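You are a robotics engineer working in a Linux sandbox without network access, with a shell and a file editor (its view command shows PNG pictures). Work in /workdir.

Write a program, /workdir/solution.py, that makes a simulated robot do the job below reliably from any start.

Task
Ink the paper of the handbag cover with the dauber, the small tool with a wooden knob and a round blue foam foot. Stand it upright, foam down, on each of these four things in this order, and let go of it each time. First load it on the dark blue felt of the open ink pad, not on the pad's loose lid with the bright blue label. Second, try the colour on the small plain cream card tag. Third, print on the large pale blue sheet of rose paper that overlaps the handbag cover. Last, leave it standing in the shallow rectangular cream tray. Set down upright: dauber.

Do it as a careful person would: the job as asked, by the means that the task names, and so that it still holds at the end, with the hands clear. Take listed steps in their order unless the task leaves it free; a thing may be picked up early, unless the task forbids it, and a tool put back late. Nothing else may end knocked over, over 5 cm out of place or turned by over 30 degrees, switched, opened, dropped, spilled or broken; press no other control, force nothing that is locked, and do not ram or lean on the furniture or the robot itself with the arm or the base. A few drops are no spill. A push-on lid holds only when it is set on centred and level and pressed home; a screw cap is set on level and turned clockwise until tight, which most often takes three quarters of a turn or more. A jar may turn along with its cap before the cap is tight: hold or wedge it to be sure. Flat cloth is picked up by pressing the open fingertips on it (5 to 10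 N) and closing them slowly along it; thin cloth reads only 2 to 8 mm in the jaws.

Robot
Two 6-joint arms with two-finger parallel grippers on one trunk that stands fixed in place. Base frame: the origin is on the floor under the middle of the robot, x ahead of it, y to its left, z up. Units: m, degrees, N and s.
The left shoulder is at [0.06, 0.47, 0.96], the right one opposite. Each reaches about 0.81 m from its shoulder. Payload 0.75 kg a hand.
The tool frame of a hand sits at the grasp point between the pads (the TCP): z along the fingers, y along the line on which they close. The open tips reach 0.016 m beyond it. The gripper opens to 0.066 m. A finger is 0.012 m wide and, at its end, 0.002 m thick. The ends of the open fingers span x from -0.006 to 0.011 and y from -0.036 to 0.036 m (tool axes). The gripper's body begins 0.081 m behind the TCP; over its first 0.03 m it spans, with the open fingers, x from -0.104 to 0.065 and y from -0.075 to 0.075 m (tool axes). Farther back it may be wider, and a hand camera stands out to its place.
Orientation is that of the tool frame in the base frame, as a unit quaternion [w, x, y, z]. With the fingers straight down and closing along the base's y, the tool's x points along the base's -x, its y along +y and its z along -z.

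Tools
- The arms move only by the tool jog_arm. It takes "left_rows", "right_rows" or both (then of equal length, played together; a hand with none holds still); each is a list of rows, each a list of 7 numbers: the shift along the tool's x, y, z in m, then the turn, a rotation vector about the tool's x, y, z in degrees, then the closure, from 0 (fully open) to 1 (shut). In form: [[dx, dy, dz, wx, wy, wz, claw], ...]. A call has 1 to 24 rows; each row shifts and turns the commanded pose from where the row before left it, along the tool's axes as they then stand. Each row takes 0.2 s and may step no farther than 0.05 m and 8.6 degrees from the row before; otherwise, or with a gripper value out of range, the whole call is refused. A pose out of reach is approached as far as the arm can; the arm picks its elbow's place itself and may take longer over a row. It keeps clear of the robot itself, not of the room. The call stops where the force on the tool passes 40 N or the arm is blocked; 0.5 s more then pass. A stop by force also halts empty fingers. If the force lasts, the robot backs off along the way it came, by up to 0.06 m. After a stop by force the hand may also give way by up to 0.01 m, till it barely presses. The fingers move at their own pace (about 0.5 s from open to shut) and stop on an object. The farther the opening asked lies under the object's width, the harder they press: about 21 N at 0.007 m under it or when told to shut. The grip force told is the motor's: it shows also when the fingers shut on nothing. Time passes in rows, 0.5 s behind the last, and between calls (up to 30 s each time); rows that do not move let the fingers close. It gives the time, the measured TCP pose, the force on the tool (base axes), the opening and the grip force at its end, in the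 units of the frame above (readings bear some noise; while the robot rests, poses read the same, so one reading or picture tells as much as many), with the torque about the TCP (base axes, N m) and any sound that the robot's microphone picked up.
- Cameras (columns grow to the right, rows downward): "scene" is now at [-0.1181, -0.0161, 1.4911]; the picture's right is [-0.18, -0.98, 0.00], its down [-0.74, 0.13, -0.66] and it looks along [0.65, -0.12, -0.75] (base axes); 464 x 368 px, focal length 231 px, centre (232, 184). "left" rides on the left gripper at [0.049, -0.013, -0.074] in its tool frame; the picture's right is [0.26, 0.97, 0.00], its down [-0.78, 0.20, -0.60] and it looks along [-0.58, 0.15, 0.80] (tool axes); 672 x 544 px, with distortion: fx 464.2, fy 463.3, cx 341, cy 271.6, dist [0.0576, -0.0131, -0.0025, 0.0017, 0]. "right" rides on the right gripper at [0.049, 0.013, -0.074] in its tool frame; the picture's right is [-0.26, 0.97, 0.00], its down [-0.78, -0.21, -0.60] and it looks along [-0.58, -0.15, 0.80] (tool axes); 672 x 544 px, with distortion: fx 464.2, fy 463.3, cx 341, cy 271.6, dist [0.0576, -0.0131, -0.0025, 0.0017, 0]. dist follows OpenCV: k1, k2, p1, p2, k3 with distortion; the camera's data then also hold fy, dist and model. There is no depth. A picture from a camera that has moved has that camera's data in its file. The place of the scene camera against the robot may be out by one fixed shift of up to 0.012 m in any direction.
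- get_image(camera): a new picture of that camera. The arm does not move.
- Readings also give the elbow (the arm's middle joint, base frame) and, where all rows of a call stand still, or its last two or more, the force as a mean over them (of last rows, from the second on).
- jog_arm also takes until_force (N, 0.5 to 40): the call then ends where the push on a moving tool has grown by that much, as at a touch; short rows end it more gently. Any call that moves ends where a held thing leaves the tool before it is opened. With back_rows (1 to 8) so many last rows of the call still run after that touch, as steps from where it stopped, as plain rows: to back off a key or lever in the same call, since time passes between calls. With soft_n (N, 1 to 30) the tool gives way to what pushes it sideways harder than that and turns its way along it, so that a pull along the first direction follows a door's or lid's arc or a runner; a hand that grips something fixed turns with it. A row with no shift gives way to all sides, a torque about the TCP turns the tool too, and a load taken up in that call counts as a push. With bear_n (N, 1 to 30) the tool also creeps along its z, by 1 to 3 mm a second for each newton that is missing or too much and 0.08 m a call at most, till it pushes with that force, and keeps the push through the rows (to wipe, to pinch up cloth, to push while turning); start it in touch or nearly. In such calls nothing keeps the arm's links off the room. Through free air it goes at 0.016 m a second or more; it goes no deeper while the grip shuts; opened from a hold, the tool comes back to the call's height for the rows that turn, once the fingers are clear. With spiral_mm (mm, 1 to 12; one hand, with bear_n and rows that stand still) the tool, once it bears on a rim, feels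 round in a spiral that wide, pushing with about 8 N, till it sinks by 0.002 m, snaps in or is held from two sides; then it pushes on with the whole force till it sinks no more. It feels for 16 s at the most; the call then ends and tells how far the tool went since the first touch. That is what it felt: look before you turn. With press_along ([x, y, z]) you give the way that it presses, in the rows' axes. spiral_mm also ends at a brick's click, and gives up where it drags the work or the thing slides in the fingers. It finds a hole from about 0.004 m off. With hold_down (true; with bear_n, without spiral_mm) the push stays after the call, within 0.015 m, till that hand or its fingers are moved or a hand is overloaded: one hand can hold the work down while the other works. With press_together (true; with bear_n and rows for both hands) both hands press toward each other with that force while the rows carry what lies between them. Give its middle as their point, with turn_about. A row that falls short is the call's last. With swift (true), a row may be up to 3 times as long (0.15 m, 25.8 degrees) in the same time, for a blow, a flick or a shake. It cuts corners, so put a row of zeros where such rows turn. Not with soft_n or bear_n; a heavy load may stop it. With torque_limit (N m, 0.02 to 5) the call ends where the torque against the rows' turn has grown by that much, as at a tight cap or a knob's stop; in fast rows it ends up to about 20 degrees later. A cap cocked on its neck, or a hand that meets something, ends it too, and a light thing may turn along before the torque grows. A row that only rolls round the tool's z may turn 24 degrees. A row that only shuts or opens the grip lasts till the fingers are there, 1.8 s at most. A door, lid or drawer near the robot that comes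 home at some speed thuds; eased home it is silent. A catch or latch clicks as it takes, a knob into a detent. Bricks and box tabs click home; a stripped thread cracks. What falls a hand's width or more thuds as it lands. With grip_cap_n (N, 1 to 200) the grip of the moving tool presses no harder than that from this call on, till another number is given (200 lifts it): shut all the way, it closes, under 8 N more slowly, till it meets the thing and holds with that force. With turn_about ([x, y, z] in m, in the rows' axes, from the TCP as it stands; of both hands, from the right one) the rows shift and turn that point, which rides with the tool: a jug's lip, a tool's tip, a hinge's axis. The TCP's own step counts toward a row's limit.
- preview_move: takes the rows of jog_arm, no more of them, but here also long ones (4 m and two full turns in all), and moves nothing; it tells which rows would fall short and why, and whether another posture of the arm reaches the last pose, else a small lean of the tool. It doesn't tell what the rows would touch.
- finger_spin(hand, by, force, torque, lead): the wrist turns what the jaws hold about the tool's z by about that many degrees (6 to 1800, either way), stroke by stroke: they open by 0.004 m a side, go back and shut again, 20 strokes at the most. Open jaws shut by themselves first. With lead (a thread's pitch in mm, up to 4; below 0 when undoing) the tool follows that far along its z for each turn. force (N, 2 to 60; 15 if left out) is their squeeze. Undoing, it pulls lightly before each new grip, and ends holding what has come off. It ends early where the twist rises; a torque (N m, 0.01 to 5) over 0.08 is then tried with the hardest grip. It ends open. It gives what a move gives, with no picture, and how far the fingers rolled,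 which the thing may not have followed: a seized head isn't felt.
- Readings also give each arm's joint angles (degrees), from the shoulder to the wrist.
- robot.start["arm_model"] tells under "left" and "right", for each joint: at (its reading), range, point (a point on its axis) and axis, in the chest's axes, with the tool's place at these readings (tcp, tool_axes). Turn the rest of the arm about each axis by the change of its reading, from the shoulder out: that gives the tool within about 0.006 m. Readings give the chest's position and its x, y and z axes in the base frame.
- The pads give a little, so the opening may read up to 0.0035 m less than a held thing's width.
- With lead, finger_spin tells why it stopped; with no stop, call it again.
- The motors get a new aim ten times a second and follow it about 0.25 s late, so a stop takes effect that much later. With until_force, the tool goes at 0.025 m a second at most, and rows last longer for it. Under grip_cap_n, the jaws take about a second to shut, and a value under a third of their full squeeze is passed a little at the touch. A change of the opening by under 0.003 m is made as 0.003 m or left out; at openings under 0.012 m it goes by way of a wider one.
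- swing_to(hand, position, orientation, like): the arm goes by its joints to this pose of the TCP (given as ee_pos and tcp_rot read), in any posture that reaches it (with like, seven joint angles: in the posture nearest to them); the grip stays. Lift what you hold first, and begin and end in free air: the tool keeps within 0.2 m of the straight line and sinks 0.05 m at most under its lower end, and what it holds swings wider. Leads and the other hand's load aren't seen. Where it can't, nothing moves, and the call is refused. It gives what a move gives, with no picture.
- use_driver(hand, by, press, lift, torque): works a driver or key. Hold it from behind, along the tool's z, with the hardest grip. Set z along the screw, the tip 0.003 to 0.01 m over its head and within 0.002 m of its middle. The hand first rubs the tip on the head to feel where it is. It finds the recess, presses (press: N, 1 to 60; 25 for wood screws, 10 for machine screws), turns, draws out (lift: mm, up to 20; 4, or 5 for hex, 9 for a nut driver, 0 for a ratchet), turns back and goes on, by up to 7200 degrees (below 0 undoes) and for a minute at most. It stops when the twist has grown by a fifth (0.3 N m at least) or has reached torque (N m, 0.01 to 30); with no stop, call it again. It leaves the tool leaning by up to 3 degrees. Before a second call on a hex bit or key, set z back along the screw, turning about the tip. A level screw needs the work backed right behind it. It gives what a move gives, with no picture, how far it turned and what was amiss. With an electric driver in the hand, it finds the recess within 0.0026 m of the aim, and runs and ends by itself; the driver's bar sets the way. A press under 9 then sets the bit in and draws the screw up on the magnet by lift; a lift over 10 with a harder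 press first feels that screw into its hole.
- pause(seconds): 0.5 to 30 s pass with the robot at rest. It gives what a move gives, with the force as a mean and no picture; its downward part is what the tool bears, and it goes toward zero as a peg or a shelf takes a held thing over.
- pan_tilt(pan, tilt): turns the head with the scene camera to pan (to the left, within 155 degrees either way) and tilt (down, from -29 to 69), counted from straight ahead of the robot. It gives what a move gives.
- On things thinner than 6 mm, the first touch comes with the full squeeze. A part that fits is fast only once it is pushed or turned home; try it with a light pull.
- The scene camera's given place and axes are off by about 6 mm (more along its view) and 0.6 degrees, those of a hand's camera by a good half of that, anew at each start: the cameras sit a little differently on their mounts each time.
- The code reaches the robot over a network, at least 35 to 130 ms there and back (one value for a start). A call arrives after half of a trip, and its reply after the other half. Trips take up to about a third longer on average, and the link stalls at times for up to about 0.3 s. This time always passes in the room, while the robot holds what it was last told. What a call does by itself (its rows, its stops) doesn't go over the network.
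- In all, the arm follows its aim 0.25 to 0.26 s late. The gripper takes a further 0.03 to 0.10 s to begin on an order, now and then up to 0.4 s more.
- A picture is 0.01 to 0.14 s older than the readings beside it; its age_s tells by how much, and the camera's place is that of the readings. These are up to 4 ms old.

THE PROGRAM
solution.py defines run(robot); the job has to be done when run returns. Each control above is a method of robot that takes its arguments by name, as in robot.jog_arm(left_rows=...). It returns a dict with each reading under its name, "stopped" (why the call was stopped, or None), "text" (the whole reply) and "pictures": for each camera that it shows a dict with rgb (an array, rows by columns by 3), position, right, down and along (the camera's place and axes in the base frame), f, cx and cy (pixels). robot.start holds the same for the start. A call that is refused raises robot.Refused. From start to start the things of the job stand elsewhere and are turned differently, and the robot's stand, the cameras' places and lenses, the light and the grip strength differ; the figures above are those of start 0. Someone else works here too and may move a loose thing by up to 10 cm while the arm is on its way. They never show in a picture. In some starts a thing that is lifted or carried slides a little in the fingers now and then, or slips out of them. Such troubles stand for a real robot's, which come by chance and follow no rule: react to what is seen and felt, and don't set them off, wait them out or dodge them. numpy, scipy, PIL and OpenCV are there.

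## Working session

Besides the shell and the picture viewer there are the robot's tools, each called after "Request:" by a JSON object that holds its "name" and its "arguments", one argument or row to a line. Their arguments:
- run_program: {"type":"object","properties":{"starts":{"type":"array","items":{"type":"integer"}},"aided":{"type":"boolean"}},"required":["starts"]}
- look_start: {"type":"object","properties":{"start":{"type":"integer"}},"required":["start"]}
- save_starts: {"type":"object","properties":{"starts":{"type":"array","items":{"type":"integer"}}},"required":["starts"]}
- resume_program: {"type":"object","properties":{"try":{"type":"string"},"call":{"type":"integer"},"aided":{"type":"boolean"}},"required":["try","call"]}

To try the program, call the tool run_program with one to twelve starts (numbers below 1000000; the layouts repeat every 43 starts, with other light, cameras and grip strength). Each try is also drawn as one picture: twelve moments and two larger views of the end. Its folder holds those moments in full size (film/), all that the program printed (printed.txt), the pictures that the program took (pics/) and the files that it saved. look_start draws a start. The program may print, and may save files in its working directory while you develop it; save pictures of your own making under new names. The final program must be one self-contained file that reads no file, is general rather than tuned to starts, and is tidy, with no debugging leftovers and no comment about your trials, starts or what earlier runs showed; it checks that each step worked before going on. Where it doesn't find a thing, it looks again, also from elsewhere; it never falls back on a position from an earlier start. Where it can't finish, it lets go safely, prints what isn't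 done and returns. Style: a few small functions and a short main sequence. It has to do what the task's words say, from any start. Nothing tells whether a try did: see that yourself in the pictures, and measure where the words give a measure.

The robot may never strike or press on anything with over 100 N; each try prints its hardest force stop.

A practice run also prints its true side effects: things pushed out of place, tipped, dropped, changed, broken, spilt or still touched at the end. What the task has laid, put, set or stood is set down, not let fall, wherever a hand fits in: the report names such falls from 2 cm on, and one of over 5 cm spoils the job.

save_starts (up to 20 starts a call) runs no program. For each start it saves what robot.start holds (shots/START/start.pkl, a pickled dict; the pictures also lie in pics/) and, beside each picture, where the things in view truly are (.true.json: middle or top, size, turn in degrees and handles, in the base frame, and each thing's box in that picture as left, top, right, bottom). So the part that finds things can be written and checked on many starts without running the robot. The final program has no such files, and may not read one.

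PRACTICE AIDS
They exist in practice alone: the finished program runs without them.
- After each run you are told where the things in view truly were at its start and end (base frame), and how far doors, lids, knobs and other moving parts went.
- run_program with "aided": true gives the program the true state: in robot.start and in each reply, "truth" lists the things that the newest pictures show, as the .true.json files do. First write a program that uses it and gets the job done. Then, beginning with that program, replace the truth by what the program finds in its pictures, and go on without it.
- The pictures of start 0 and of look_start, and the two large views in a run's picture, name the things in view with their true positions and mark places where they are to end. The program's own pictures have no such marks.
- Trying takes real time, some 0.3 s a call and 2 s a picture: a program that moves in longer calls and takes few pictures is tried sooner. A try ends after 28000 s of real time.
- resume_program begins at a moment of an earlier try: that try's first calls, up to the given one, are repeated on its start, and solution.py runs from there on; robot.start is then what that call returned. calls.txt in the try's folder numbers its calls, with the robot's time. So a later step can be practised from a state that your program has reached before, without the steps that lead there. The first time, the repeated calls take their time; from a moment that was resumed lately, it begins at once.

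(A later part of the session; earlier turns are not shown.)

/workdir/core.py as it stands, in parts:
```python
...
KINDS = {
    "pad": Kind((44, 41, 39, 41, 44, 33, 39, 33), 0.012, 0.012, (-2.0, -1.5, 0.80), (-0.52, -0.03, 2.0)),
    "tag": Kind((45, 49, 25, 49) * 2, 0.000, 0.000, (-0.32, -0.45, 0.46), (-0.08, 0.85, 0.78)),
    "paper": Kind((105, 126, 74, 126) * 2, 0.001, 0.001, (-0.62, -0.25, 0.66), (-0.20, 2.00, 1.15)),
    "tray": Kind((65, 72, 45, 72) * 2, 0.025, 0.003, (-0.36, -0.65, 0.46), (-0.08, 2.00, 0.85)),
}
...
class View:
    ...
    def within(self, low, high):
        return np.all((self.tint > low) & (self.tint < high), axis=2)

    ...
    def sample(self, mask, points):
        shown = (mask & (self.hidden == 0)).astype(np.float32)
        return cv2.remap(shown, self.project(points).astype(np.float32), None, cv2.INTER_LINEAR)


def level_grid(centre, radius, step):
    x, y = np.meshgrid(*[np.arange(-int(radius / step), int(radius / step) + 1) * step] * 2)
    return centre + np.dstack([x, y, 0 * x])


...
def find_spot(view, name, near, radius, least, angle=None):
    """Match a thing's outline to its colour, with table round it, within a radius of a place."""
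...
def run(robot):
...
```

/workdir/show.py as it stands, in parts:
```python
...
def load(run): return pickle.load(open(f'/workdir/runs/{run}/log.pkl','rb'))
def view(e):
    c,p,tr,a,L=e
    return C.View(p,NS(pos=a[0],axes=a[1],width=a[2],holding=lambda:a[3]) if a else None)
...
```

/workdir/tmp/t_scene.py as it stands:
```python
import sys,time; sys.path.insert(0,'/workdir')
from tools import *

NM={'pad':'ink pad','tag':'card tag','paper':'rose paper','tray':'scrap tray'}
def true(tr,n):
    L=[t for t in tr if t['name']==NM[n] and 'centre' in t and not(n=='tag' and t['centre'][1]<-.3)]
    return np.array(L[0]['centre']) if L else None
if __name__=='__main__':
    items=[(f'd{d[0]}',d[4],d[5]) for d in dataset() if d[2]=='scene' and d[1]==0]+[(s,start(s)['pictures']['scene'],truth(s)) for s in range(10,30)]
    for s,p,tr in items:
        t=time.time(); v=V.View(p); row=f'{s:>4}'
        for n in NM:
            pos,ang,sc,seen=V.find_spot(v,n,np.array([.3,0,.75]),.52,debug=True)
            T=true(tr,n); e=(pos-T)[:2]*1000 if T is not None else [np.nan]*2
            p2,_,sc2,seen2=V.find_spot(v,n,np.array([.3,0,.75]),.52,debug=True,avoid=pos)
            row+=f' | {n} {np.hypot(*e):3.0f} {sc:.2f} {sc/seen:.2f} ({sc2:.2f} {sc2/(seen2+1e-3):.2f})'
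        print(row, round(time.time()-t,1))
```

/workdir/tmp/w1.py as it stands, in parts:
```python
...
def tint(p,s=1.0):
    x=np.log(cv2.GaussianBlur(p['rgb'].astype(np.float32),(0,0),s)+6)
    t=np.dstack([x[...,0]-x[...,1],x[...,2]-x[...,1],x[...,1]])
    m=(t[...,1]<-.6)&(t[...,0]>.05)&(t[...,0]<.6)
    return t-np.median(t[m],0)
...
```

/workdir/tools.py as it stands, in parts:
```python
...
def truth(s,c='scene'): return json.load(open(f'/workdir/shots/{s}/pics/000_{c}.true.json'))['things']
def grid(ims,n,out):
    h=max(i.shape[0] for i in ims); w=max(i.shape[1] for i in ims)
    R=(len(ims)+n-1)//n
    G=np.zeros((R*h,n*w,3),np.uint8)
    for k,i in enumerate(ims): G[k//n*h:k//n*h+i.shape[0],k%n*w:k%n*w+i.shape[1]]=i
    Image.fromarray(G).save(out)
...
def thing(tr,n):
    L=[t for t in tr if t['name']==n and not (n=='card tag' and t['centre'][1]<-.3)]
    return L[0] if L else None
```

```bash
cd /workdir; awk '/RESULT paper/{f=1} f' runs/014_start59/out.txt | grep -v "grip\|>> use" | head -90 | cut -c1-150
```

```text
 274.2 RESULT paper True (-1 2 33) 0
 274.2 >> stand_on  tray
 274.2 >> try_step  tray
 274.2 >> plan  (404 -313 753)
 274.2 >> pick  <function Job.try_step.<locals>.<lambda> at 0x7f2f0e15e3e0>
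 277.8    left move (601 174 899) at (602 174 899) err (0 -0 0) F [16.7 -7.7 -3.5] w 0.0502 [-0.1  0.  -0.1 -0.1  2.9  1.1]
 277.8 PIC 40 left true dauber ('(619 151 784)', 0)
 277.8    dauber_fits  (618 155 802) 0.150 False -> [0.922 [(619 154 800) (24 27 999)]]
 279.5    left move (602 174 837) at (601 174 835) err (-1 0 -2) F [ 4.1 -1.1  5.6] w 0.0502 [-0.1  0.4 -0.4 -0.1  2.9  1.1]
 279.5 PIC 41 left true dauber ('(619 151 784)', 0)
 279.5    dauber_fits  (619 154 800) 0.150 False -> [0.917 [(621 154 801) (29 18 999)]]
 281.2    left move (621 154 801) at (622 154 804) err (1 -1 3) F [-17.8   8.1   5.1] w 0.0502 [-0.1  0.4 -0.4 -0.1  2.9  0.4]
 284.1    left move (624 152 848) at (622 153 844) err (-2 1 -4) F [-0.2  0.1 -9.3] w 0.0208 [-0.1  0.4 -0.4 -0.1  2.9  0.9]
 284.1 >> scene 
 284.1 PIC 42 scene true dauber ('(619 153 826)', 1)
 284.1    find_room  -> (380 72 750)
 284.1 >> set_down  (382 71 806) .
 285.0    left move (622 153 848) at (623 153 848) err (1 -1 -1) F [ 0.   0.7 -8.9] w 0.0208 [-0.1  0.4 -0.4 -0.1  3.1  0.9]
 287.9    left move (382 71 848) at (381 74 852) err (-1 3 4) F [ 12.5 -10.2  -6.1] w 0.0208 [-0.3  0.4  0.2 -0.1  2.2  0.9]
 289.1    left move (382 71 831) at (380 70 834) err (-1 -1 3) F [-8.3  7.8  4.8] w 0.0208 [-0.3  0.   0.2 -0.1  2.2  0.9]
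 290.0    left move (382 71 831) at (380 70 831) err (-2 -1 0) F [ 2.3 -1.5  5.1] w 0.0208 [-0.3 -0.   0.2 -0.1  2.2  0.9]
 291.0    left move (380 70 821) at (379 71 820) err (-1 1 -1) F [-0.9 -0.5  5.7] w 0.0208 [-0.3  0.2  0.2 -0.1  2.2  0.9]
 298.3    left lower_to_touch 0.806 at (380 70 804) err  F [-3.7  3.9 11.2] w 0.0208 
 302.6    left move (377 96 900) at (377 95 901) err (0 -1 0) F [-0.4 -2.2 -9.5] w 0.0499 [-0.3  0.2  0.2 -0.1  2.3  0.9]
 302.6 >> try_step  tray
 302.6 >> plan  (404 -313 753)
 305.4    left move (360 520 1000) at (362 520 1001) err (2 -0 1) F [-8.6 -6.4 -4.1] w 0.0499 [-0.3  0.   0.2  0.2  2.3  0.7]
 305.4 >> pick  <function Job.try_step.<locals>.<lambda> at 0x7f2f0e2f2980>
 310.3    right move (375 45 920) at (375 46 920) err (-0 1 0) F [-11.8 -17.3  -1.6] w 0.0499 [ 0.1  0.4 -0.1  0.1  1.9  0.7]
 311.1    right move (375 45 900) at (375 46 901) err (-0 2 1) F [2.2 3.7 7.2] w 0.0499 [ 0.1  0.6 -0.7  0.1  1.9  0.7]
 311.1 PIC 43 right true dauber ('(378 74 783)', 0)
 311.1    dauber_fits  (380 70 804) 0.150 False -> [0.965 [(380 78 811) (19 -31 999)]] [0.314 [(374 111 802) (12 19 1000)]]
 312.7    right move (375 52 847) at (376 48 848) err (0 -4 0) F [2.8 2.9 6. ] w 0.0499 [ 0.1  0.3 -0.3  0.1  1.9  0.7]
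 312.7 PIC 44 right true dauber ('(378 74 783)', 0)
 312.7    dauber_fits  (380 78 811) 0.150 False -> [0.959 [(382 76 810) (16 -25 1000)]]
 314.4    right move (382 76 810) at (382 72 808) err (0 -3 -2) F [-11.7 -17.6   5.1] w 0.0499 [-0.2  0.3 -0.3  0.1  1.9  0.9]
 315.3    right move (382 76 810) at (382 77 810) err (-0 1 -0) F [-6.4 -9.4  4.9] w 0.0499 [-0.2  0.3 -0.3  0.1  1.9  0.9]
 318.2    right move (381 78 848) at (381 76 835) err (-0 -2 -13) F [ 3.6  3.7 -8.3] w 0.0208 [-0.2  0.3 -0.3  0.1  3.   0.8]
 319.2    right move (381 78 848) at (382 78 849) err (1 1 1) F [ 7.6  9.2 -6.9] w 0.0208 [-0.2  0.3 -0.3  0.1  3.1  0.8]
 319.2 >> carry  tray
 323.6    right move (392 -362 848) at (393 -360 855) err (1 2 7) F [14.2  1.2 -8.9] w 0.0208 [-0.2  0.3 -0.1  0.6  1.7  0.8]
 323.6 PIC 45 right true dauber ('(387 -361 831)', 1)
 323.6    find_spot  tray (404 -313 753) 0.140 0.280 None -> None
 325.8    right move (376 -430 848) at (377 -432 848) err (2 -2 0) F [3.6 0.2 3.6] w 0.0208 [-0.2 -0.   0.1  0.4  1.7  0.8]
 325.8 PIC 46 right true dauber ('(371 -432 824)', 1)
 325.8    find_spot  tray (404 -313 753) 0.140 0.280 None -> None
 328.4    right move (409 -294 848) at (409 -293 847) err (-1 1 -1) F [-11.8  -3.    3.9] w 0.0208 [0.  0.  0.1 0.4 1.7 1. ]
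 328.4 PIC 47 right true dauber ('(403 -293 822)', 1)
 328.4    find_spot  tray (404 -313 753) 0.140 0.280 None -> None
 330.2    right move (392 -362 848) at (395 -362 847) err (3 -1 -1) F [14.6  1.1 -9.4] w 0.0208 [ 0.   0.  -0.1  0.3  2.2  1. ]
 330.2 PIC 48 right true dauber ('(389 -363 822)', 1)
 330.2    find_spot  tray (404 -313 753) 0.140 0.280 None -> None
 332.2    right move (376 -430 848) at (377 -430 851) err (1 -1 3) F [14.2 -2.3 -8.7] w 0.0208 [0.  0.  0.2 0.3 1.4 1. ]
 332.2 PIC 49 right true dauber ('(370 -431 827)', 1)
 332.2    find_spot  tray (404 -313 753) 0.140 0.280 None -> None
 334.7    right move (409 -294 848) at (410 -294 851) err (1 -1 3) F [-12.1  -3.2   4.1] w 0.0208 [-0.1 -0.3  0.2  0.3  1.4  0.8]
 334.7 PIC 50 right true dauber ('(405 -295 826)', 1)
 334.7    find_spot  tray (404 -313 753) 0.140 0.280 None -> None
 334.7 >> recover 
 334.7 >> set_down  (382 77 810) .
 336.4    right move (410 -294 848) at (411 -294 848) err (1 1 -0) F [-10.1  -1.9   3.9] w 0.0208 [-0.1 -0.1  0.2  0.3  1.4  0.8]
 340.5    right move (382 77 848) at (381 76 842) err (-1 -0 -6) F [-13.8 -20.1   1.9] w 0.0208 [0.1 0.4 0.2 0.3 1.4 0.9]
 341.3    right move (382 77 835) at (382 78 836) err (1 1 2) F [2.9 3.6 5.5] w 0.0208 [0.1 0.5 0.2 0.3 1.4 0.9]
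 342.3    right move (382 78 826) at (383 77 829) err (1 -0 2) F [2.8 4.3 6. ] w 0.0208 [0.1 0.4 0.2 0.3 1.4 0.9]
 351.7    right lower_to_touch 0.810 at (385 78 810) err  F [-5.2 -7.4 11.5] w 0.0208 
 356.1    right move (380 53 907) at (381 53 892) err (1 -0 -14) F [11.6 16.6 -5.1] w 0.0499 [ 0.1  0.4 -0.1  0.   3.   0.9]
 357.3 >> try_step  tray
 357.3 >> locate  tray
 361.0    right move (360 -520 1000) at (360 -516 1002) err (-0 4 2) F [-10.2   6.9  -5. ] w 0.0499 [ 0.1 -0.4 -0.1  0.6  3.   1.3]
 361.0 >> scene 
 361.0 PIC 51 scene true dauber ('(381 75 783)', 0)
 361.0    find_spot  pad (380 0 762) 0.460 0.620 -> [(372 -33 762) 3.142]
 361.0    find_spot  tag (380 0 750) 0.460 0.620 -> [(445 163 750) 0.838]
 361.0    find_spot  paper (380 0 751) 0.460 0.620 -> [(616 159 751) 0.209]
 361.0    find_spot  tray (380 0 753) 0.460 0.620 -> None
 367.3    right move (333 -310 960) at (335 -309 959) err (2 1 -1) F [-12.7  -2.9  -2. ] w 0.0658 [ 0.2 -0.  -0.1  0.6  3.   1. ]
 367.3 PIC 52 right true dauber ('(381 75 783)', 0)
 367.3    find_spot  tray (330 -270 753) 0.200 0.620 -> None
 371.1    right move (481 -305 960) at (479 -305 960) err (-2 -0 1) F [-14.3  -3.8  -1.1] w 0.0658 [ 0.1 -0.2 -0.1  0.6  3.   1.1]
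 371.1 PIC 53 right true dauber ('(381 75 783)', 0)
 371.1    find_spot  tray (500 -270 753) 0.200 0.620 -> None
 374.4    right move (629 -295 960) at (628 -297 957) err (-0 -2 -3) F [-19.7  -4.9  -3.9] w 0.0658 [-0.  -0.  -0.1  0.6  3.   1.4]
 374.4 PIC 54 right true dauber ('(381 75 783)', 0)
 374.4    find_spot  tray (660 -270 753) 0.200 0.620 -> None
 379.0    right move (333 -130 960) at (336 -134 967) err (3 -4 7) F [13.9  9.9 -2.2] w 0.0658 [-0.7 -0.  -0.1  0.6  2.   1.4]
 379.0 PIC 55 right true dauber ('(381 75 783)', 0)
 379.0    find_spot  tray (330 -90 753) 0.200 0.620 -> None
 382.7    right move (482 -126 960) at (486 -128 962) err (4 -2 2) F [-15.1  -9.5  -0.8] w 0.0658 [-0.7  0.2 -0.1  0.2  2.   0.6]
 382.7 PIC 56 right true dauber ('(381 75 783)', 0)
 382.7    find_spot  tray (500 -90 753) 0.200 0.620 -> None
```

View /workdir/runs/014_start59/film.png

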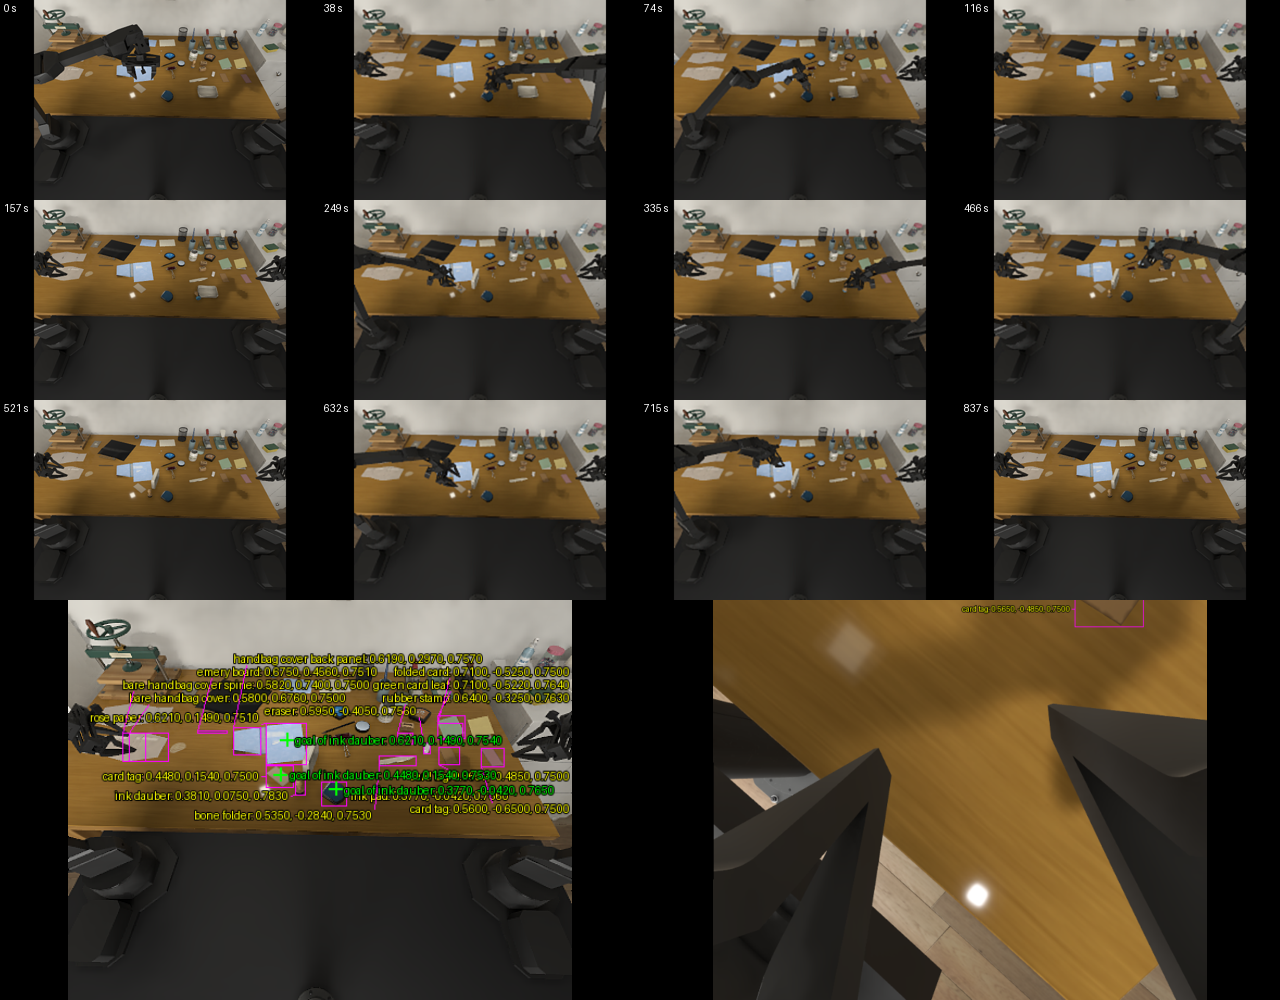

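```bash
cd /workdir; awk '/DROPPED/{f=1} /RESULT tag/{f=0} f' runs/014_start59/out.txt | grep -v ">> use\|find_spot  [pt]a[dgp]" | cut -c1-130 | sed -n 8,135p; python show.py 014_start55:33,34,35,36,37,38,44,45
```

```text
  84.4    left move (360 520 1000) at (363 519 1001) err (3 -1 1) F [-8.5 -6.4 -4.1] w 0.0499 [-0.2  0.  -0.5  0.8  2.6  0.5]
  84.4 >> scene 
  84.4 PIC 11 scene true dauber ('(384 -250 764)', 94)
  84.4    find_spot  tray (380 0 753) 0.460 0.620 -> [(404 -313 753) 1.571]
  84.4 >> locate_dauber 
  88.5    right grip 0.066 at (360 -523 1002) err  F [-1.5  3.2 -0.4] w 0.066 
  91.5    right move (379 -77 960) at (377 -75 956) err (-2 2 -4) F [-11.  -11.6  -3.2] w 0.066 [ 0.1  0.2 -0.1  0.1  2.9  0.6]
  91.5 PIC 12 right true dauber ('(384 -250 764)', 94)
  91.5    dauber_fits  (385 -37 803) 0.200 False -> [0.341 [(375 27 809) (44 -88 995)]] [0.142 [(399 -212 805) (50 -25 998)]]
  91.5    dauber_fits  (385 -37 763) 0.200 True -> [0.219 [(368 48 762) (-256 965 -48)]]
  95.0    right move (360 -520 1000) at (362 -518 1000) err (2 2 0) F [-10.3   6.9  -5.2] w 0.066 [ 0.1  0.1 -0.1  0.8  2.9  0.6]
  95.0 >> scene 
  95.0 PIC 13 scene true dauber ('(384 -250 764)', 94)
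  95.0    dauber_fits  (380 0 803) 0.460 False -> [0.359 [(649 -331 808) (64 -7 998)]] [0.271 [(429 166 805) (48 -57 997)]]
  98.2    right grip 0.066 at (362 -520 1001) err  F [-8.   6.  -3.2] w 0.066 
 100.5    right move (615 -353 960) at (612 -355 956) err (-3 -2 -4) F [-18.6  -1.7  -0.6] w 0.066 [-0.2  0.  -0.1  0.8  2.9  1.3]
 100.5 PIC 14 right true dauber ('(384 -250 764)', 94)
 100.5    dauber_fits  (649 -331 803) 0.200 False -> [0.322 [(638 -314 811) (-125 53 991)]] [0.304 [(645 -334 797) (-34 -79 996)]]
 100.5    dauber_fits  (649 -331 763) 0.200 True -> [0.312 [(721 -320 758) (284 948 -145)]] [0.289 [(713 -364 758) (-101 -995 -14)
 105.0    right move (360 -520 1000) at (361 -524 1007) err (1 -4 7) F [13.1 -6.5  1. ] w 0.066 [-0.2  0.  -0.5  0.5  1.9  1.3]
 106.5    left grip 0.066 at (364 522 1002) err  F [-0.2 -1.8 -0.4] w 0.0658 
 108.9    left move (420 205 960) at (418 205 957) err (-2 0 -3) F [-11.5   6.7  -0.4] w 0.0658 [-0.2  0.2 -0.5  0.8  2.6  0.8]
 108.9 PIC 15 left true dauber ('(384 -250 764)', 94)
 108.9    dauber_fits  (429 166 803) 0.200 False -> [0.008 [(414 266 802) (13 15 1000)]] [0.001 [(390 270 800) (32 7 999)]]
 108.9    dauber_fits  (429 166 763) 0.200 True -> [0.014 [(377 283 759) (-981 189 -45)]] [0.007 [(430 263 758) (870 -492 -32)]]
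 110.8    left grip 0.066 at (419 203 957) err  F [-9.9  5.6  0.2] w 0.0658 
 111.6    left move (420 205 960) at (422 208 961) err (2 4 1) F [13.4 -6.9 -1.9] w 0.0658 [-0.2  0.2 -0.5  0.8  2.3  0.8]
 111.6 PIC 16 left true dauber ('(384 -250 764)', 94)
 111.6    dauber_fits  (429 166 803) 0.200 False -> [0.022 [(430 272 802) (-16 -30 999)]] [0.006 [(391 274 802) (1 -5 1000)]]
 111.6    dauber_fits  (429 166 763) 0.200 True -> [0.007 [(416 278 764) (749 659 -67)]] [-0.008 [(379 290 755) (-964 245 -100)]]
 111.6    dauber_fits  (380 0 763) 0.460 True -> [0.444 [(624 -302 762) (-615 771 165)]] [0.315 [(451 201 757) (-563 800 -206)]]
 116.0    left move (360 520 1000) at (360 524 1002) err (0 4 2) F [-8.6 -5.9 -4.8] w 0.0658 [-0.2 -0.1 -0.5  0.1  2.3  0.6]
 117.3    right grip 0.066 at (358 -524 1006) err  F [ 7.5 -4.3 -2.3] w 0.066 
 119.5    right move (592 -327 960) at (594 -325 961) err (1 1 1) F [-17.3  -3.9  -2.9] w 0.066 [-0.2  0.1 -0.5  0.5  1.9  1. ]
 119.5 PIC 17 right true dauber ('(384 -250 764)', 94)
 119.5    dauber_fits  (624 -302 803) 0.200 False -> [0.303 [(640 -313 807) (-86 -38 996)]] [0.289 [(699 -353 797) (-128 -5 992)]]
 119.5    dauber_fits  (624 -302 763) 0.200 True -> [0.326 [(712 -364 764) (-65 -998 -18)]] [0.320 [(721 -323 761) (289 954 -81)]]
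 123.7    right move (360 -520 1000) at (360 -522 1000) err (0 -1 0) F [12.9 -6.3  0.6] w 0.066 [-0.2  0.1 -0.5  0.6  1.8  1. ]
 124.9    left grip 0.066 at (360 526 1002) err  F [-3.8 -4.1 -0.9] w 0.0658 
 127.2    left move (439 239 960) at (434 241 959) err (-5 2 -1) F [-10.1   5.2   0.6] w 0.0658 [-0.2 -0.8 -0.5  0.1  2.3  1.5]
 127.2 PIC 18 left true dauber ('(384 -250 764)', 94)
 127.2    dauber_fits  (451 201 803) 0.200 False -> [0.022 [(439 302 802) (-7 -44 999)]]
 127.2    dauber_fits  (451 201 763) 0.200 True -> [0.009 [(434 305 760) (-758 -643 -108)]]
 129.8    left move (360 520 1000) at (365 521 999) err (5 1 -1) F [-8.8 -6.6 -3.9] w 0.0658 [-0.2 -0.8 -0.5  0.5  2.3  0.8]
 131.1    right grip 0.066 at (358 -522 1000) err  F [ 9.8 -4.3 -2.1] w 0.066 
 133.5    right move (645 -339 960) at (644 -338 959) err (-1 2 -1) F [-21.6  -4.1  -4.4] w 0.066 [-0.1  0.1 -0.5  0.6  1.8  1.2]
 133.5 PIC 19 right true dauber ('(384 -250 764)', 94)
 133.5    dauber_fits  (678 -317 803) 0.200 False -> [0.433 [(642 -313 803) (-8 73 997)]] [0.396 [(647 -332 796) (27 -14 1000)]]
 133.5    dauber_fits  (678 -317 763) 0.200 True -> [0.397 [(773 -418 764) (-240 -968 -77)]] [0.302 [(709 -364 769) (-189 -977 -99
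 136.9    right grip 0.066 at (645 -336 960) err  F [-17.5  -2.   -2.1] w 0.066 
 139.7    right move (333 -310 960) at (335 -310 958) err (2 -1 -2) F [14.8  2.3 -1.5] w 0.066 [-0.2  0.1 -0.6  0.6  2.2  1.2]
 139.7 PIC 20 right true dauber ('(384 -250 764)', 94)
 139.7    dauber_fits  (330 -270 803) 0.200 False -> [0.235 [(411 -240 779) (-29 -163 986)]] [0.125 [(228 -411 825) (-80 23 997)]]
 139.7    dauber_fits  (330 -270 763) 0.200 True -> [0.563 [(420 -226 736) (982 145 116)]] [0.210 [(249 -377 760) (533 844 -56)]]
 142.0    right grip 0.066 at (333 -310 958) err  F [13.7  2.5 -3.3] w 0.066 
 143.8    right move (481 -305 960) at (481 -305 961) err (0 0 1) F [-14.5  -4.   -0.9] w 0.066 [-0.3  0.2 -0.6  0.6  2.2  1. ]
 143.8 PIC 21 right true dauber ('(384 -250 764)', 94)
 143.8    dauber_fits  (500 -270 803) 0.200 False -> [0.223 [(637 -310 796) (-301 51 952)]] [0.193 [(466 -173 803) (2 -74 997)]]
 143.8    dauber_fits  (500 -270 763) 0.200 True -> [0.103 [(639 -310 774) (-965 245 -92)]] [0.090 [(656 -345 748) (549 -821 -154)
 146.5    right grip 0.066 at (483 -304 962) err  F [-11.8  -3.4   1. ] w 0.066 
 148.1    right move (629 -295 960) at (628 -294 960) err (-1 1 0) F [-21.2  -4.7  -3.3] w 0.066 [-0.3  0.1 -0.6  0.6  2.2  1.1]
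 148.1 PIC 22 right true dauber ('(384 -250 764)', 94)
 148.1    dauber_fits  (660 -270 803) 0.200 False -> [0.400 [(644 -330 805) (15 -83 996)]] [0.367 [(641 -308 797) (-18 96 995)]]
 148.1    dauber_fits  (660 -270 763) 0.200 True -> [0.183 [(636 -301 756) (-255 967 3)]] [0.177 [(652 -342 749) (201 -966 -161)]]
 151.3    right grip 0.066 at (629 -294 960) err  F [-17.4  -4.1  -2.5] w 0.066 
 153.9    right move (333 -130 960) at (334 -132 957) err (1 -2 -3) F [13.  11.2 -3.4] w 0.066 [-0.5  0.1 -0.2  0.6  2.4  1.1]
 153.9 PIC 23 right true dauber ('(384 -250 764)', 94)
 153.9    dauber_fits  (330 -90 803) 0.200 False -> [0.322 [(335 -20 805) (57 -90 994)]] [0.184 [(395 -223 801) (13 29 1000)]]
 153.9    dauber_fits  (330 -90 763) 0.200 True -> [0.864 [(406 -241 753) (981 189 -36)]] [0.192 [(344 -5 769) (447 892 -56)]]
 153.9 >> pick_up_fallen 
 157.3    right move (360 -520 1000) at (360 -522 1002) err (0 -2 2) F [-10.7   7.3  -5.3] w 0.066 [-0.5 -0.3 -0.2  0.4  2.4  0.9]
 157.3 >> scene 
 157.3 PIC 24 scene true dauber ('(384 -250 764)', 94)
 157.3    find_room  -> (420 56 750)
 157.3 >> pick  <function Job.pick_up_fallen.<locals>.<lambda> at 0x7f2f0e32f4c0>
 158.9    right grip 0.050 at (360 -524 1002) err  F [-8.7  4.9 -5. ] w 0.0499 
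 165.2    right move (389 -244 920) at (389 -241 918) err (-0 3 -2) F [-17.3  -9.5  -3.4] w 0.0499 [-0.1  0.2 -0.2  0.4  2.4  0.5]
 166.4    right move (389 -244 854) at (390 -245 856) err (0 -1 2) F [3.9 3.1 6.7] w 0.0499 [-0.1  0.1 -0.6  0.3  2.4  0.5]
 166.4 PIC 25 right true dauber ('(384 -250 764)', 94)
 166.4    dauber_fits  (406 -241 753) 0.150 True -> [0.862 [(402 -237 760) (972 162 -167)]] [0.231 [(372 -248 738) (-993 -114 -32)
 168.2    right move (386 -240 806) at (384 -242 805) err (-2 -2 -1) F [3.6 1.8 4.7] w 0.0499 [-0.   0.3 -0.5  0.3  2.4  0.5]
 168.2 PIC 26 right true dauber ('(384 -250 764)', 94)
 168.2    dauber_fits  (402 -237 760) 0.150 True -> [0.856 [(403 -239 761) (974 160 -161)]] [0.206 [(373 -251 743) (-993 -118 -12)
 169.9    right move (406 -239 797) at (406 -239 798) err (0 -0 0) F [-17.7  -9.7   2.8] w 0.0499 [-0.   0.3 -0.5  0.3  2.4  0.5]
 171.0    right move (406 -239 788) at (406 -240 789) err (-1 -1 1) F [-16.5  -8.4   5.2] w 0.0499 [-0.   0.3 -0.5  0.3  2.4  0.5]
 180.3    right lower_to_touch 0.761 at (409 -239 768) err  F [-9.8 -4.7 12.8] w 0.0502 
 181.1    right move (409 -239 773) at (408 -240 770) err (-1 -1 -3) F [11.6  7.8 -8.3] w 0.0499 [-0.   0.3 -0.5  0.3  2.9  0.5]
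 181.9    right move (409 -239 773) at (408 -241 772) err (-1 -2 -1) F [ 2.2  0.2 -8.6] w 0.0499 [-0.   0.3 -0.5  0.3  3.1  0.5]
 188.0    right grip 0 at (409 -240 775) err  F [10.1  5.9 -8.1] w 0.0263 
 190.0    right move (409 -240 848) at (409 -239 850) err (0 1 1) F [ -1.4  -0.3 -10. ] w 0.0263 [-0.   0.3 -0.5  0.3  2.8  0.7]
 191.9    right move (409 -239 970) at (411 -239 969) err (2 -0 -1) F [ 0.  -1.8 -8.8] w 0.0263 [-0.   0.3 -0.5  0.3  2.9  0.6]
 194.4    right swing (420 56 960) at (420 55 942) err  F [ 8.2  6.6 -1.2] w 0.026 
 195.9    right move (420 56 848) at (419 54 845) err (-1 -2 -3) F [2.6 3.5 3.3] w 0.026 [-0.   0.2 -0.2  0.3  2.9  0.6]
 195.9 >> set_down  (419 54 807) .
 196.9    right move (419 54 832) at (420 51 829) err (1 -3 -3) F [1.5 3.2 4.6] w 0.026 [-0.   0.1 -0.2  0.3  2.9  0.6]
 197.8    right move (419 54 832) at (420 51 828) err (1 -3 -4) F [-9.7 -9.8  7. ] w 0.026 [-0.   0.1 -0.2  0.3  2.9  0.6]
 198.6    right move (419 54 832) at (420 51 828) err (1 -3 -4) F [-6.8 -9.   5. ] w 0.026 [-0.   0.1 -0.2  0.3  2.9  0.6]
 199.7    right move (420 51 818) at (419 50 814) err (-1 -1 -4) F [ -8.7 -12.1   6.8] w 0.026 [-0.   0.3 -0.2  0.3  2.9  0.6]
 203.8    right lower_to_touch 0.807 at (420 52 813) err  F [ -9.9 -11.   13.5] w 0.026 
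 205.6    right grip 0.050 at (421 53 813) err  F [ 0.9  0.1 -0.7] w 0.0499 
 207.5    right move (411 14 894) at (413 12 894) err (2 -2 -0) F [11.9 14.9 -9. ] w 0.0499 [-0.   0.3 -0.1  0.1  2.9  0.6]
 207.5 >> try_step  tag
 207.5 >> locate_dauber 
 209.0    right move (413 12 970) at (414 10 970) err (1 -3 -0) F [ 2.2 -0.3 -8.3] w 0.0499 [-0.   0.3 -0.1  0.1  2.5  1.1]
 212.1    right swing (360 -520 960) at (362 -520 952) err  F [13.6 -6.2 -2.6] w 0.0499 
 213.1    right move (360 -520 1000) at (362 -522 1005) err (2 -2 5) F [ 2.5  0.1 -8.6] w 0.0499 [-0.   0.3 -0.1  0.1  1.9  0.8]
 214.3    left grip 0.066 at (366 524 998) err  F [-0.2 -0.6  0.6] w 0.0658 
 217.3    left move (411 95 960) at (409 94 951) err (-1 -1 -9) F [-11.3  10.   -2.1] w 0.0658 [-0.   0.  -0.5  0.5  2.3  0.8]
 217.3 PIC 27 left true dauber ('(400 65 783)', 0)
 217.3    dauber_fits  (420 56 803) 0.200 False -> [0.966 [(399 68 807) (25 -10 1000)]] [0.142 [(397 170 802) (9 -17 1000)]]
 217.3 >> plan  (445 163 750)
 217.3 >> pick  <function Job.try_step.<locals>.<lambda> at 0x7f2f23d8fc40>
 219.2    left grip 0.050 at (410 93 951) err  F [-10.6   8.9  -1.7] w 0.0499 
 220.4    left move (395 93 904) at (392 96 901) err (-3 3 -3) F [ 1.6 -0.5  5.5] w 0.0499 [-0.  -0.2  0.3  0.5  2.3  0.8]
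 220.4 PIC 28 left true dauber ('(400 65 783)', 0)
 220.4    dauber_fits  (399 68 807) 0.150 False -> [0.972 [(401 68 807) (31 -5 1000)]] [0.020 [(478 79 802) (50 -9 999)]]
 222.1    left move (397 93 844) at (396 93 842) err (-1 -0 -2) F [ 2.5 -0.8  5.3] w 0.0499 [-0.   0.1  0.1  0.5  2.3  0.8]
 222.1 PIC 29 left true dauber ('(400 65 783)', 0)
 222.1    dauber_fits  (401 68 807) 0.150 False -> [0.972 [(403 67 806) (30 -4 1000)]] [0.021 [(468 74 806) (125 -62 990)]]
 224.0    left move (403 67 806) at (403 68 806) err (-0 1 -1) F [-9.1  9.5  7. ] w 0.0499 [-0.2  0.1  0.1  0.5  2.3  0.5]
 225.4    left grip 0 at (404 67 805) err  F [-5.3  7.2  6.1] w 0.0226 
 226.9    left move (404 67 848) at (403 67 846) err (-1 1 -2) F [ -1.1  -0.3 -10.3] w 0.0226 [-0.2  0.1  0.1  0.5  2.4  0.6]
 226.9 >> carry  tag
 229.0    left move (431 211 848) at (436 214 850) err (5 3 2) F [12.8 -6.6 -7.2] w 0.0226 [-0.2  0.1 -0.5 -0.1  2.5  0.6]
 229.0 PIC 30 left true dauber ('(434 213 827)', 1)
 229.0 >> line_up  tag [(451 151 750) 0.838]
 231.4    left move (452 153 848) at (449 153 847) err (-2 -0 -1) F [-10.    7.3   3.5] w 0.0226 [-0.3  0.1 -0.5 -0.1  2.5  0.9]
 231.4 PIC 31 left true dauber ('(448 151 824)', 2)
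```

View /workdir/tmp/a.png

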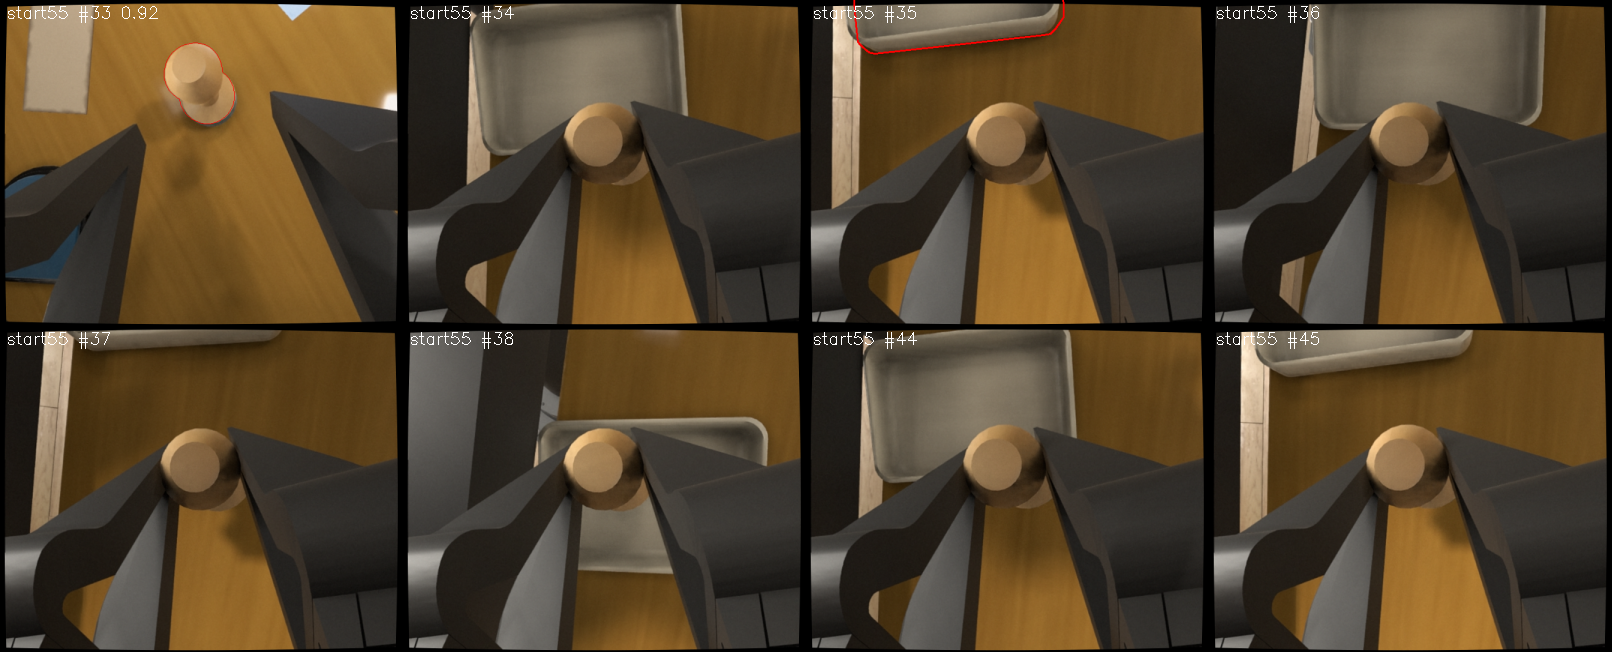

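```bash
cd /workdir; cat > tmp/dbg.py <<'E'
import sys,numpy as np,cv2
sys.path.insert(0,'/workdir')
import core as C, show
from tools import grid
L=show.load(sys.argv[1]); ims=[]
for i in map(int,sys.argv[2].split(',')):
    e=L[i]; v=show.view(e); n,ar,r=[x for x in e[4] if x[0]=='find_spot'][0]
    k=C.KINDS[ar[0]]; g=C.level_grid(ar[1]+C.UP*(k.rim-k.floor),.23,.0012)
    t=v.sample(v.table,g); th=v.sample(v.within(k.low,k.high),g); pe=np.maximum.accumulate(t.sum(axis=0)*.0012>.015)
    im=np.dstack([t*200,th*255,th*255*pe]).astype(np.uint8); ims.append(np.ascontiguousarray(im.transpose(1,0,2)[::-1,::-1]))
    m=np.dstack([v.table*200,v.within(k.low,k.high)*255,v.hidden*255]).astype(np.uint8); ims.append(cv2.resize(m,None,fx=.6,fy=.6))
    print(i,v.tint[80,300],[ (l,C.find_spot(v,ar[0],ar[1],ar[2],l) is not None) for l in (0,.1,.2,.28)])
grid(ims,4,'/workdir/tmp/a.png')
E
python tmp/dbg.py 014_start55 34,36,38,44; cat tmp/t_spot2.py
```

```text
34 [-0.2546339   0.55513763  0.6756427 ] [(0, True), (0.1, True), (0.2, False), (0.28, False)]
36 [-0.25675344  0.4676385   0.67880785] [(0, True), (0.1, True), (0.2, True), (0.28, False)]
38 [-0.0134654 -0.040802   0.0019871] [(0, True), (0.1, True), (0.2, False), (0.28, False)]
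44 [-0.25530624  0.5369077   0.66779685] [(0, True), (0.1, True), (0.2, False), (0.28, False)]
import sys,glob,pickle,os,copy; sys.path.insert(0,'/workdir'); sys.path.insert(0,'/workdir/tmp')
import numpy as np, cv2, core as C, show
from core import *
from tools import thing,grid as G,truth
from t_scene import true
from multiprocessing import Pool
cv2.setNumThreads(1)
src=open('/workdir/core.py').read(); a=src.index('def find_spot'); b=src.index('def find_room')
exec(src[a:b].replace('return spot if score > least else None','return spot,score').replace('least, ',''))
find=find_spot
def absent(v,name,sp):
    v=copy.copy(v); v.hidden=v.hidden.copy(); k=KINDS[name]; g=level_grid(0,.16,.002); v.hide(g[beyond(g,k,sp.angle)<.006]+sp.pos+UP*(k.rim-k.floor)); return v
def one(run):
    out=[]; prev=None;k=0; s=int(run.split('start')[1]); L=show.load(run); ang={}
    for i,e in enumerate(L):
        for n,ar,r in e[4]:
            if n!='find_spot': continue
            name=ar[0]; v=show.view(e); ar=list(ar); T=true(e[2] or [],name); D=thing(e[2],'ink dauber') if e[2] else None
            if T is None: T=true(L[0][2] or truth(s%43),name); D=None
            rad=ar[2]
            if e[0]=='scene':
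                if i: continue
                kind='scene'; R=find(v,name,ar[1],ar[2]); ang[name]=R[0].angle; D=None
            elif not e[3][3]:
                if ar[2]>.1: continue
                Dd=[x for x in e[4] if x[0]=='dauber_fits'][0][2][0][1]; v.hide(rings(Dauber(*Dd))); kind='check'; foot=ar[1]; R=find(v,name,ar[1],ar[2])
            else:
                k=0 if ar[2]>.1 else k+1; kind=['behind','over','near'][min(k,2)]; foot=e[3][0]
                if T is None or apart(T,ar[1])>.05: continue
                R=find(v,name,prev.pos,.015,prev.angle) if k else find(v,name,ar[1],.14,ang[name] if name=='paper' else None); prev=R[0]
            if T is None: continue
            sp=R[0]; F=find(absent(v,name,sp),name,ar[1],rad) if kind in('scene','behind') else (sp,0)
            err=np.hypot(*((sp.pos-foot)-(T-D['centre']))[:2])*1000 if D else np.nan
            out.append((name,kind,err,apart(sp.pos,T)*1000,R[1],F[1],0,run,i,sp,F[0]))
    return out
if __name__=='__main__':
  runs=[d.split('/')[-1] for p in sys.argv[1].split(',') for d in sorted(glob.glob('/workdir/runs/'+p))]
  R=sum(Pool(2).map(one,runs),[])
  for name in KINDS:
        print(name.ljust(5),end='')
        for kind in('scene','behind','over','near','check'):
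            A=np.array([r[2:7] for r in R if r[:2]==(name,kind)],float); e=A[~np.isnan(A[:,0]),0]
            print(f'|{kind[0]} {e.mean() if len(e) else 0:.0f}/{e.max() if len(e) else 0:2.0f} {A[:,1].mean():2.0f}/{A[:,1].max():2.0f} {A[:,2].min():5.2f}'+(f' f{A[:,3].max():.2f}' if kind in('scene','behind') else ''),end='\n' if kind=='check' else '')
  ims=[]
  for name in KINDS:
   for kind in ('scene','behind'):
    r=max([r for r in R if r[:2]==(name,kind)],key=lambda r:r[5])
    e=list(show.load(r[7])[r[8]]); e[4]=[('find_spot',[r[0]],r[10])]; ims.append(show.draw(e,f'{r[7][4:]} {r[8]} false {name} {r[5]:.2f}'))
  G(ims,4,'/workdir/tmp/a.png')
```

View /workdir/tmp/a.png

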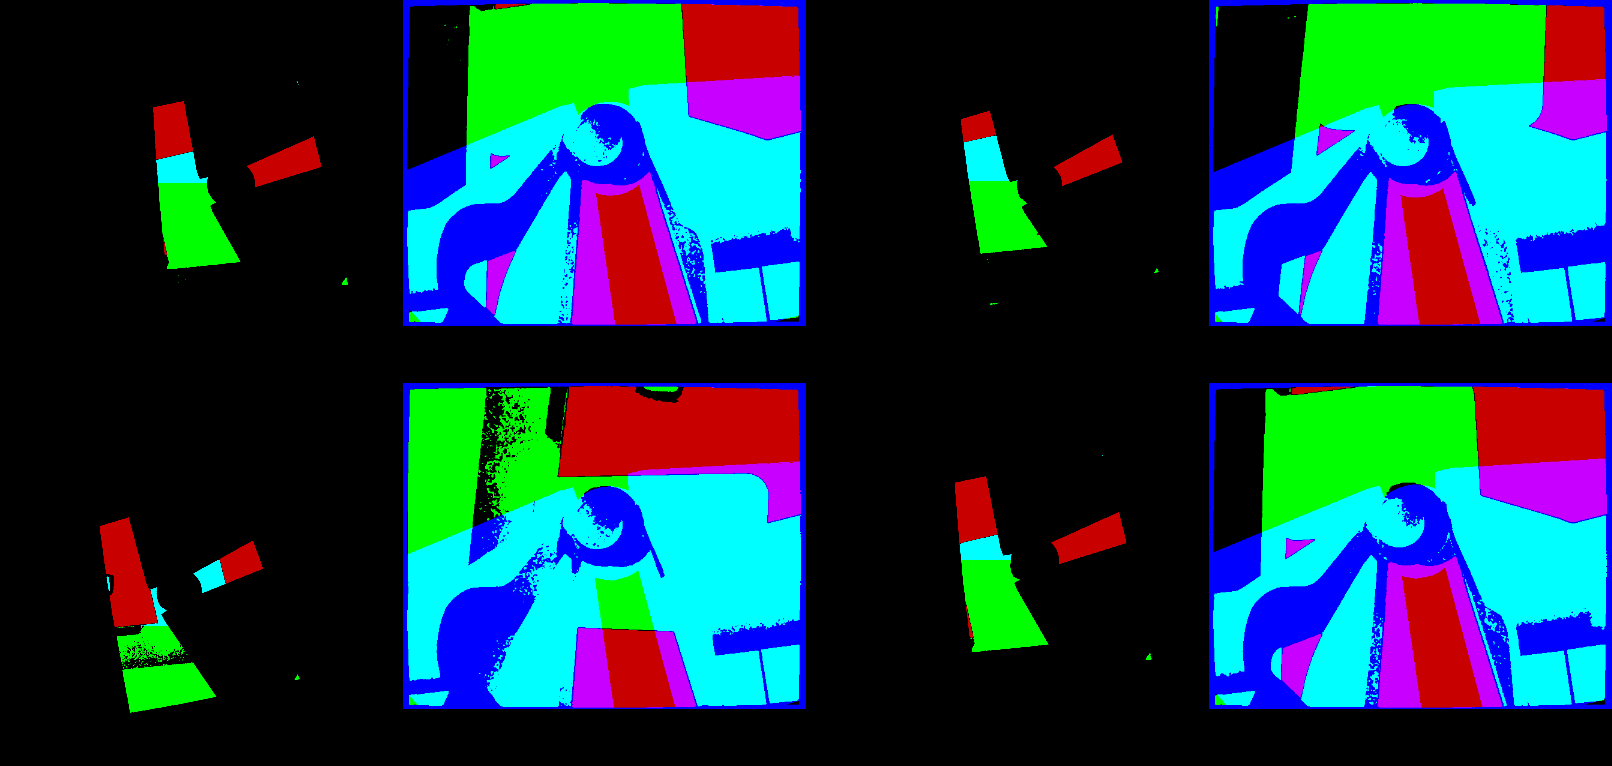

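```bash
cd /workdir; cat > tmp/t_edge.py <<'E'
import sys,glob,numpy as np,cv2
sys.path.insert(0,'/workdir')
import core as C, show
from tools import thing,truth
from multiprocessing import Pool
cv2.setNumThreads(1)
def edge(v,w=.015):
    g=C.level_grid(C.MIDDLE,.45,.004); s=v.sample(v.table,g).sum(axis=0)*.004>w
    return g[0,s.argmax(),0] if s.any() else np.inf
def one(run):
    L=show.load(run)[:36]; s=int(run.split('start')[1])%43
    E=[(e[0],edge(show.view(e))) for e in L]
    T=thing(truth(s),'rose paper')
    return run,T['centre'][0] if T else 0,[e for c,e in E if c=='scene'],sorted(e for c,e in E if c!='scene')[:4]
if __name__=='__main__':
    runs=[d.split('/')[-1] for p in ('010_*','011_*','014_*') for d in sorted(glob.glob('/workdir/runs/'+p))]
    for r,p,a,b in sorted(Pool(2).map(one,runs),key=lambda x:x[1]): print(r,p,'scene',np.round([min(a),max(a)],3),'hand',np.round(b,3))
E
python tmp/t_edge.py
```

```text
011_start28 0.518 scene [0.224 0.228] hand [0.16  0.164 0.168 0.168]
010_start11 0.568 scene [0.224 0.224] hand [0.176 0.18  0.184 0.196]
010_start17 0.568 scene [0.228 0.228] hand [0.176 0.176 0.18  0.18 ]
010_start6 0.568 scene [0.232 0.232] hand [0.176 0.176 0.176 0.18 ]
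010_start8 0.568 scene [0.232 0.232] hand [0.176 0.18  0.18  0.18 ]
011_start21 0.568 scene [0.22 0.22] hand [0.176 0.176 0.18  0.18 ]
011_start22 0.568 scene [0.22  0.224] hand [0.18  0.18  0.18  0.184]
011_start24 0.568 scene [0.216 0.216] hand [0.168 0.172 0.176 0.176]
011_start25 0.568 scene [0.212 0.212] hand [0.188 0.188 0.192 0.192]
011_start27 0.568 scene [0.212 0.212] hand [0.168 0.172 0.172 0.176]
011_start29 0.568 scene [0.216 0.22 ] hand [0.164 0.168 0.168 0.168]
014_start52 0.568 scene [0.22 0.22] hand [0.172 0.176 0.184 0.184]
014_start55 0.568 scene [0.22 0.22] hand [0.172 0.176 0.176 0.18 ]
010_start13 0.618 scene [0.228 0.228] hand [0.22  0.228 0.232 0.232]
010_start15 0.618 scene [0.228 0.228] hand [0.256 0.26  0.396 0.48 ]
010_start16 0.618 scene [0.232 0.232] hand [0.236 0.24  0.24  0.464]
011_start18 0.618 scene [0.224 0.224] hand [0.236 0.236 0.236 0.236]
011_start19 0.618 scene [0.22 0.22] hand [0.216 0.228 0.228 0.228]
011_start23 0.618 scene [0.208 0.208] hand [0.232 0.232 0.232 0.232]
011_start26 0.618 scene [0.228 0.228] hand [0.22  0.22  0.224 0.224]
014_start53 0.618 scene [0.216 0.216] hand [0.36  0.36  0.364 0.364]
014_start58 0.618 scene [0.224 0.224] hand [0.228 0.236 0.236 0.24 ]
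014_start59 0.618 scene [0.22 0.22] hand [0.224 0.228 0.228 0.228]
010_start14 0.668 scene [0.224 0.224] hand [0.28  0.28  0.284 0.388]
011_start20 0.668 scene [0.272 0.272] hand [0.276 0.276 0.28  0.284]
014_start57 0.668 scene [0.232 0.236] hand [0.276 0.276 0.276 0.276]
```

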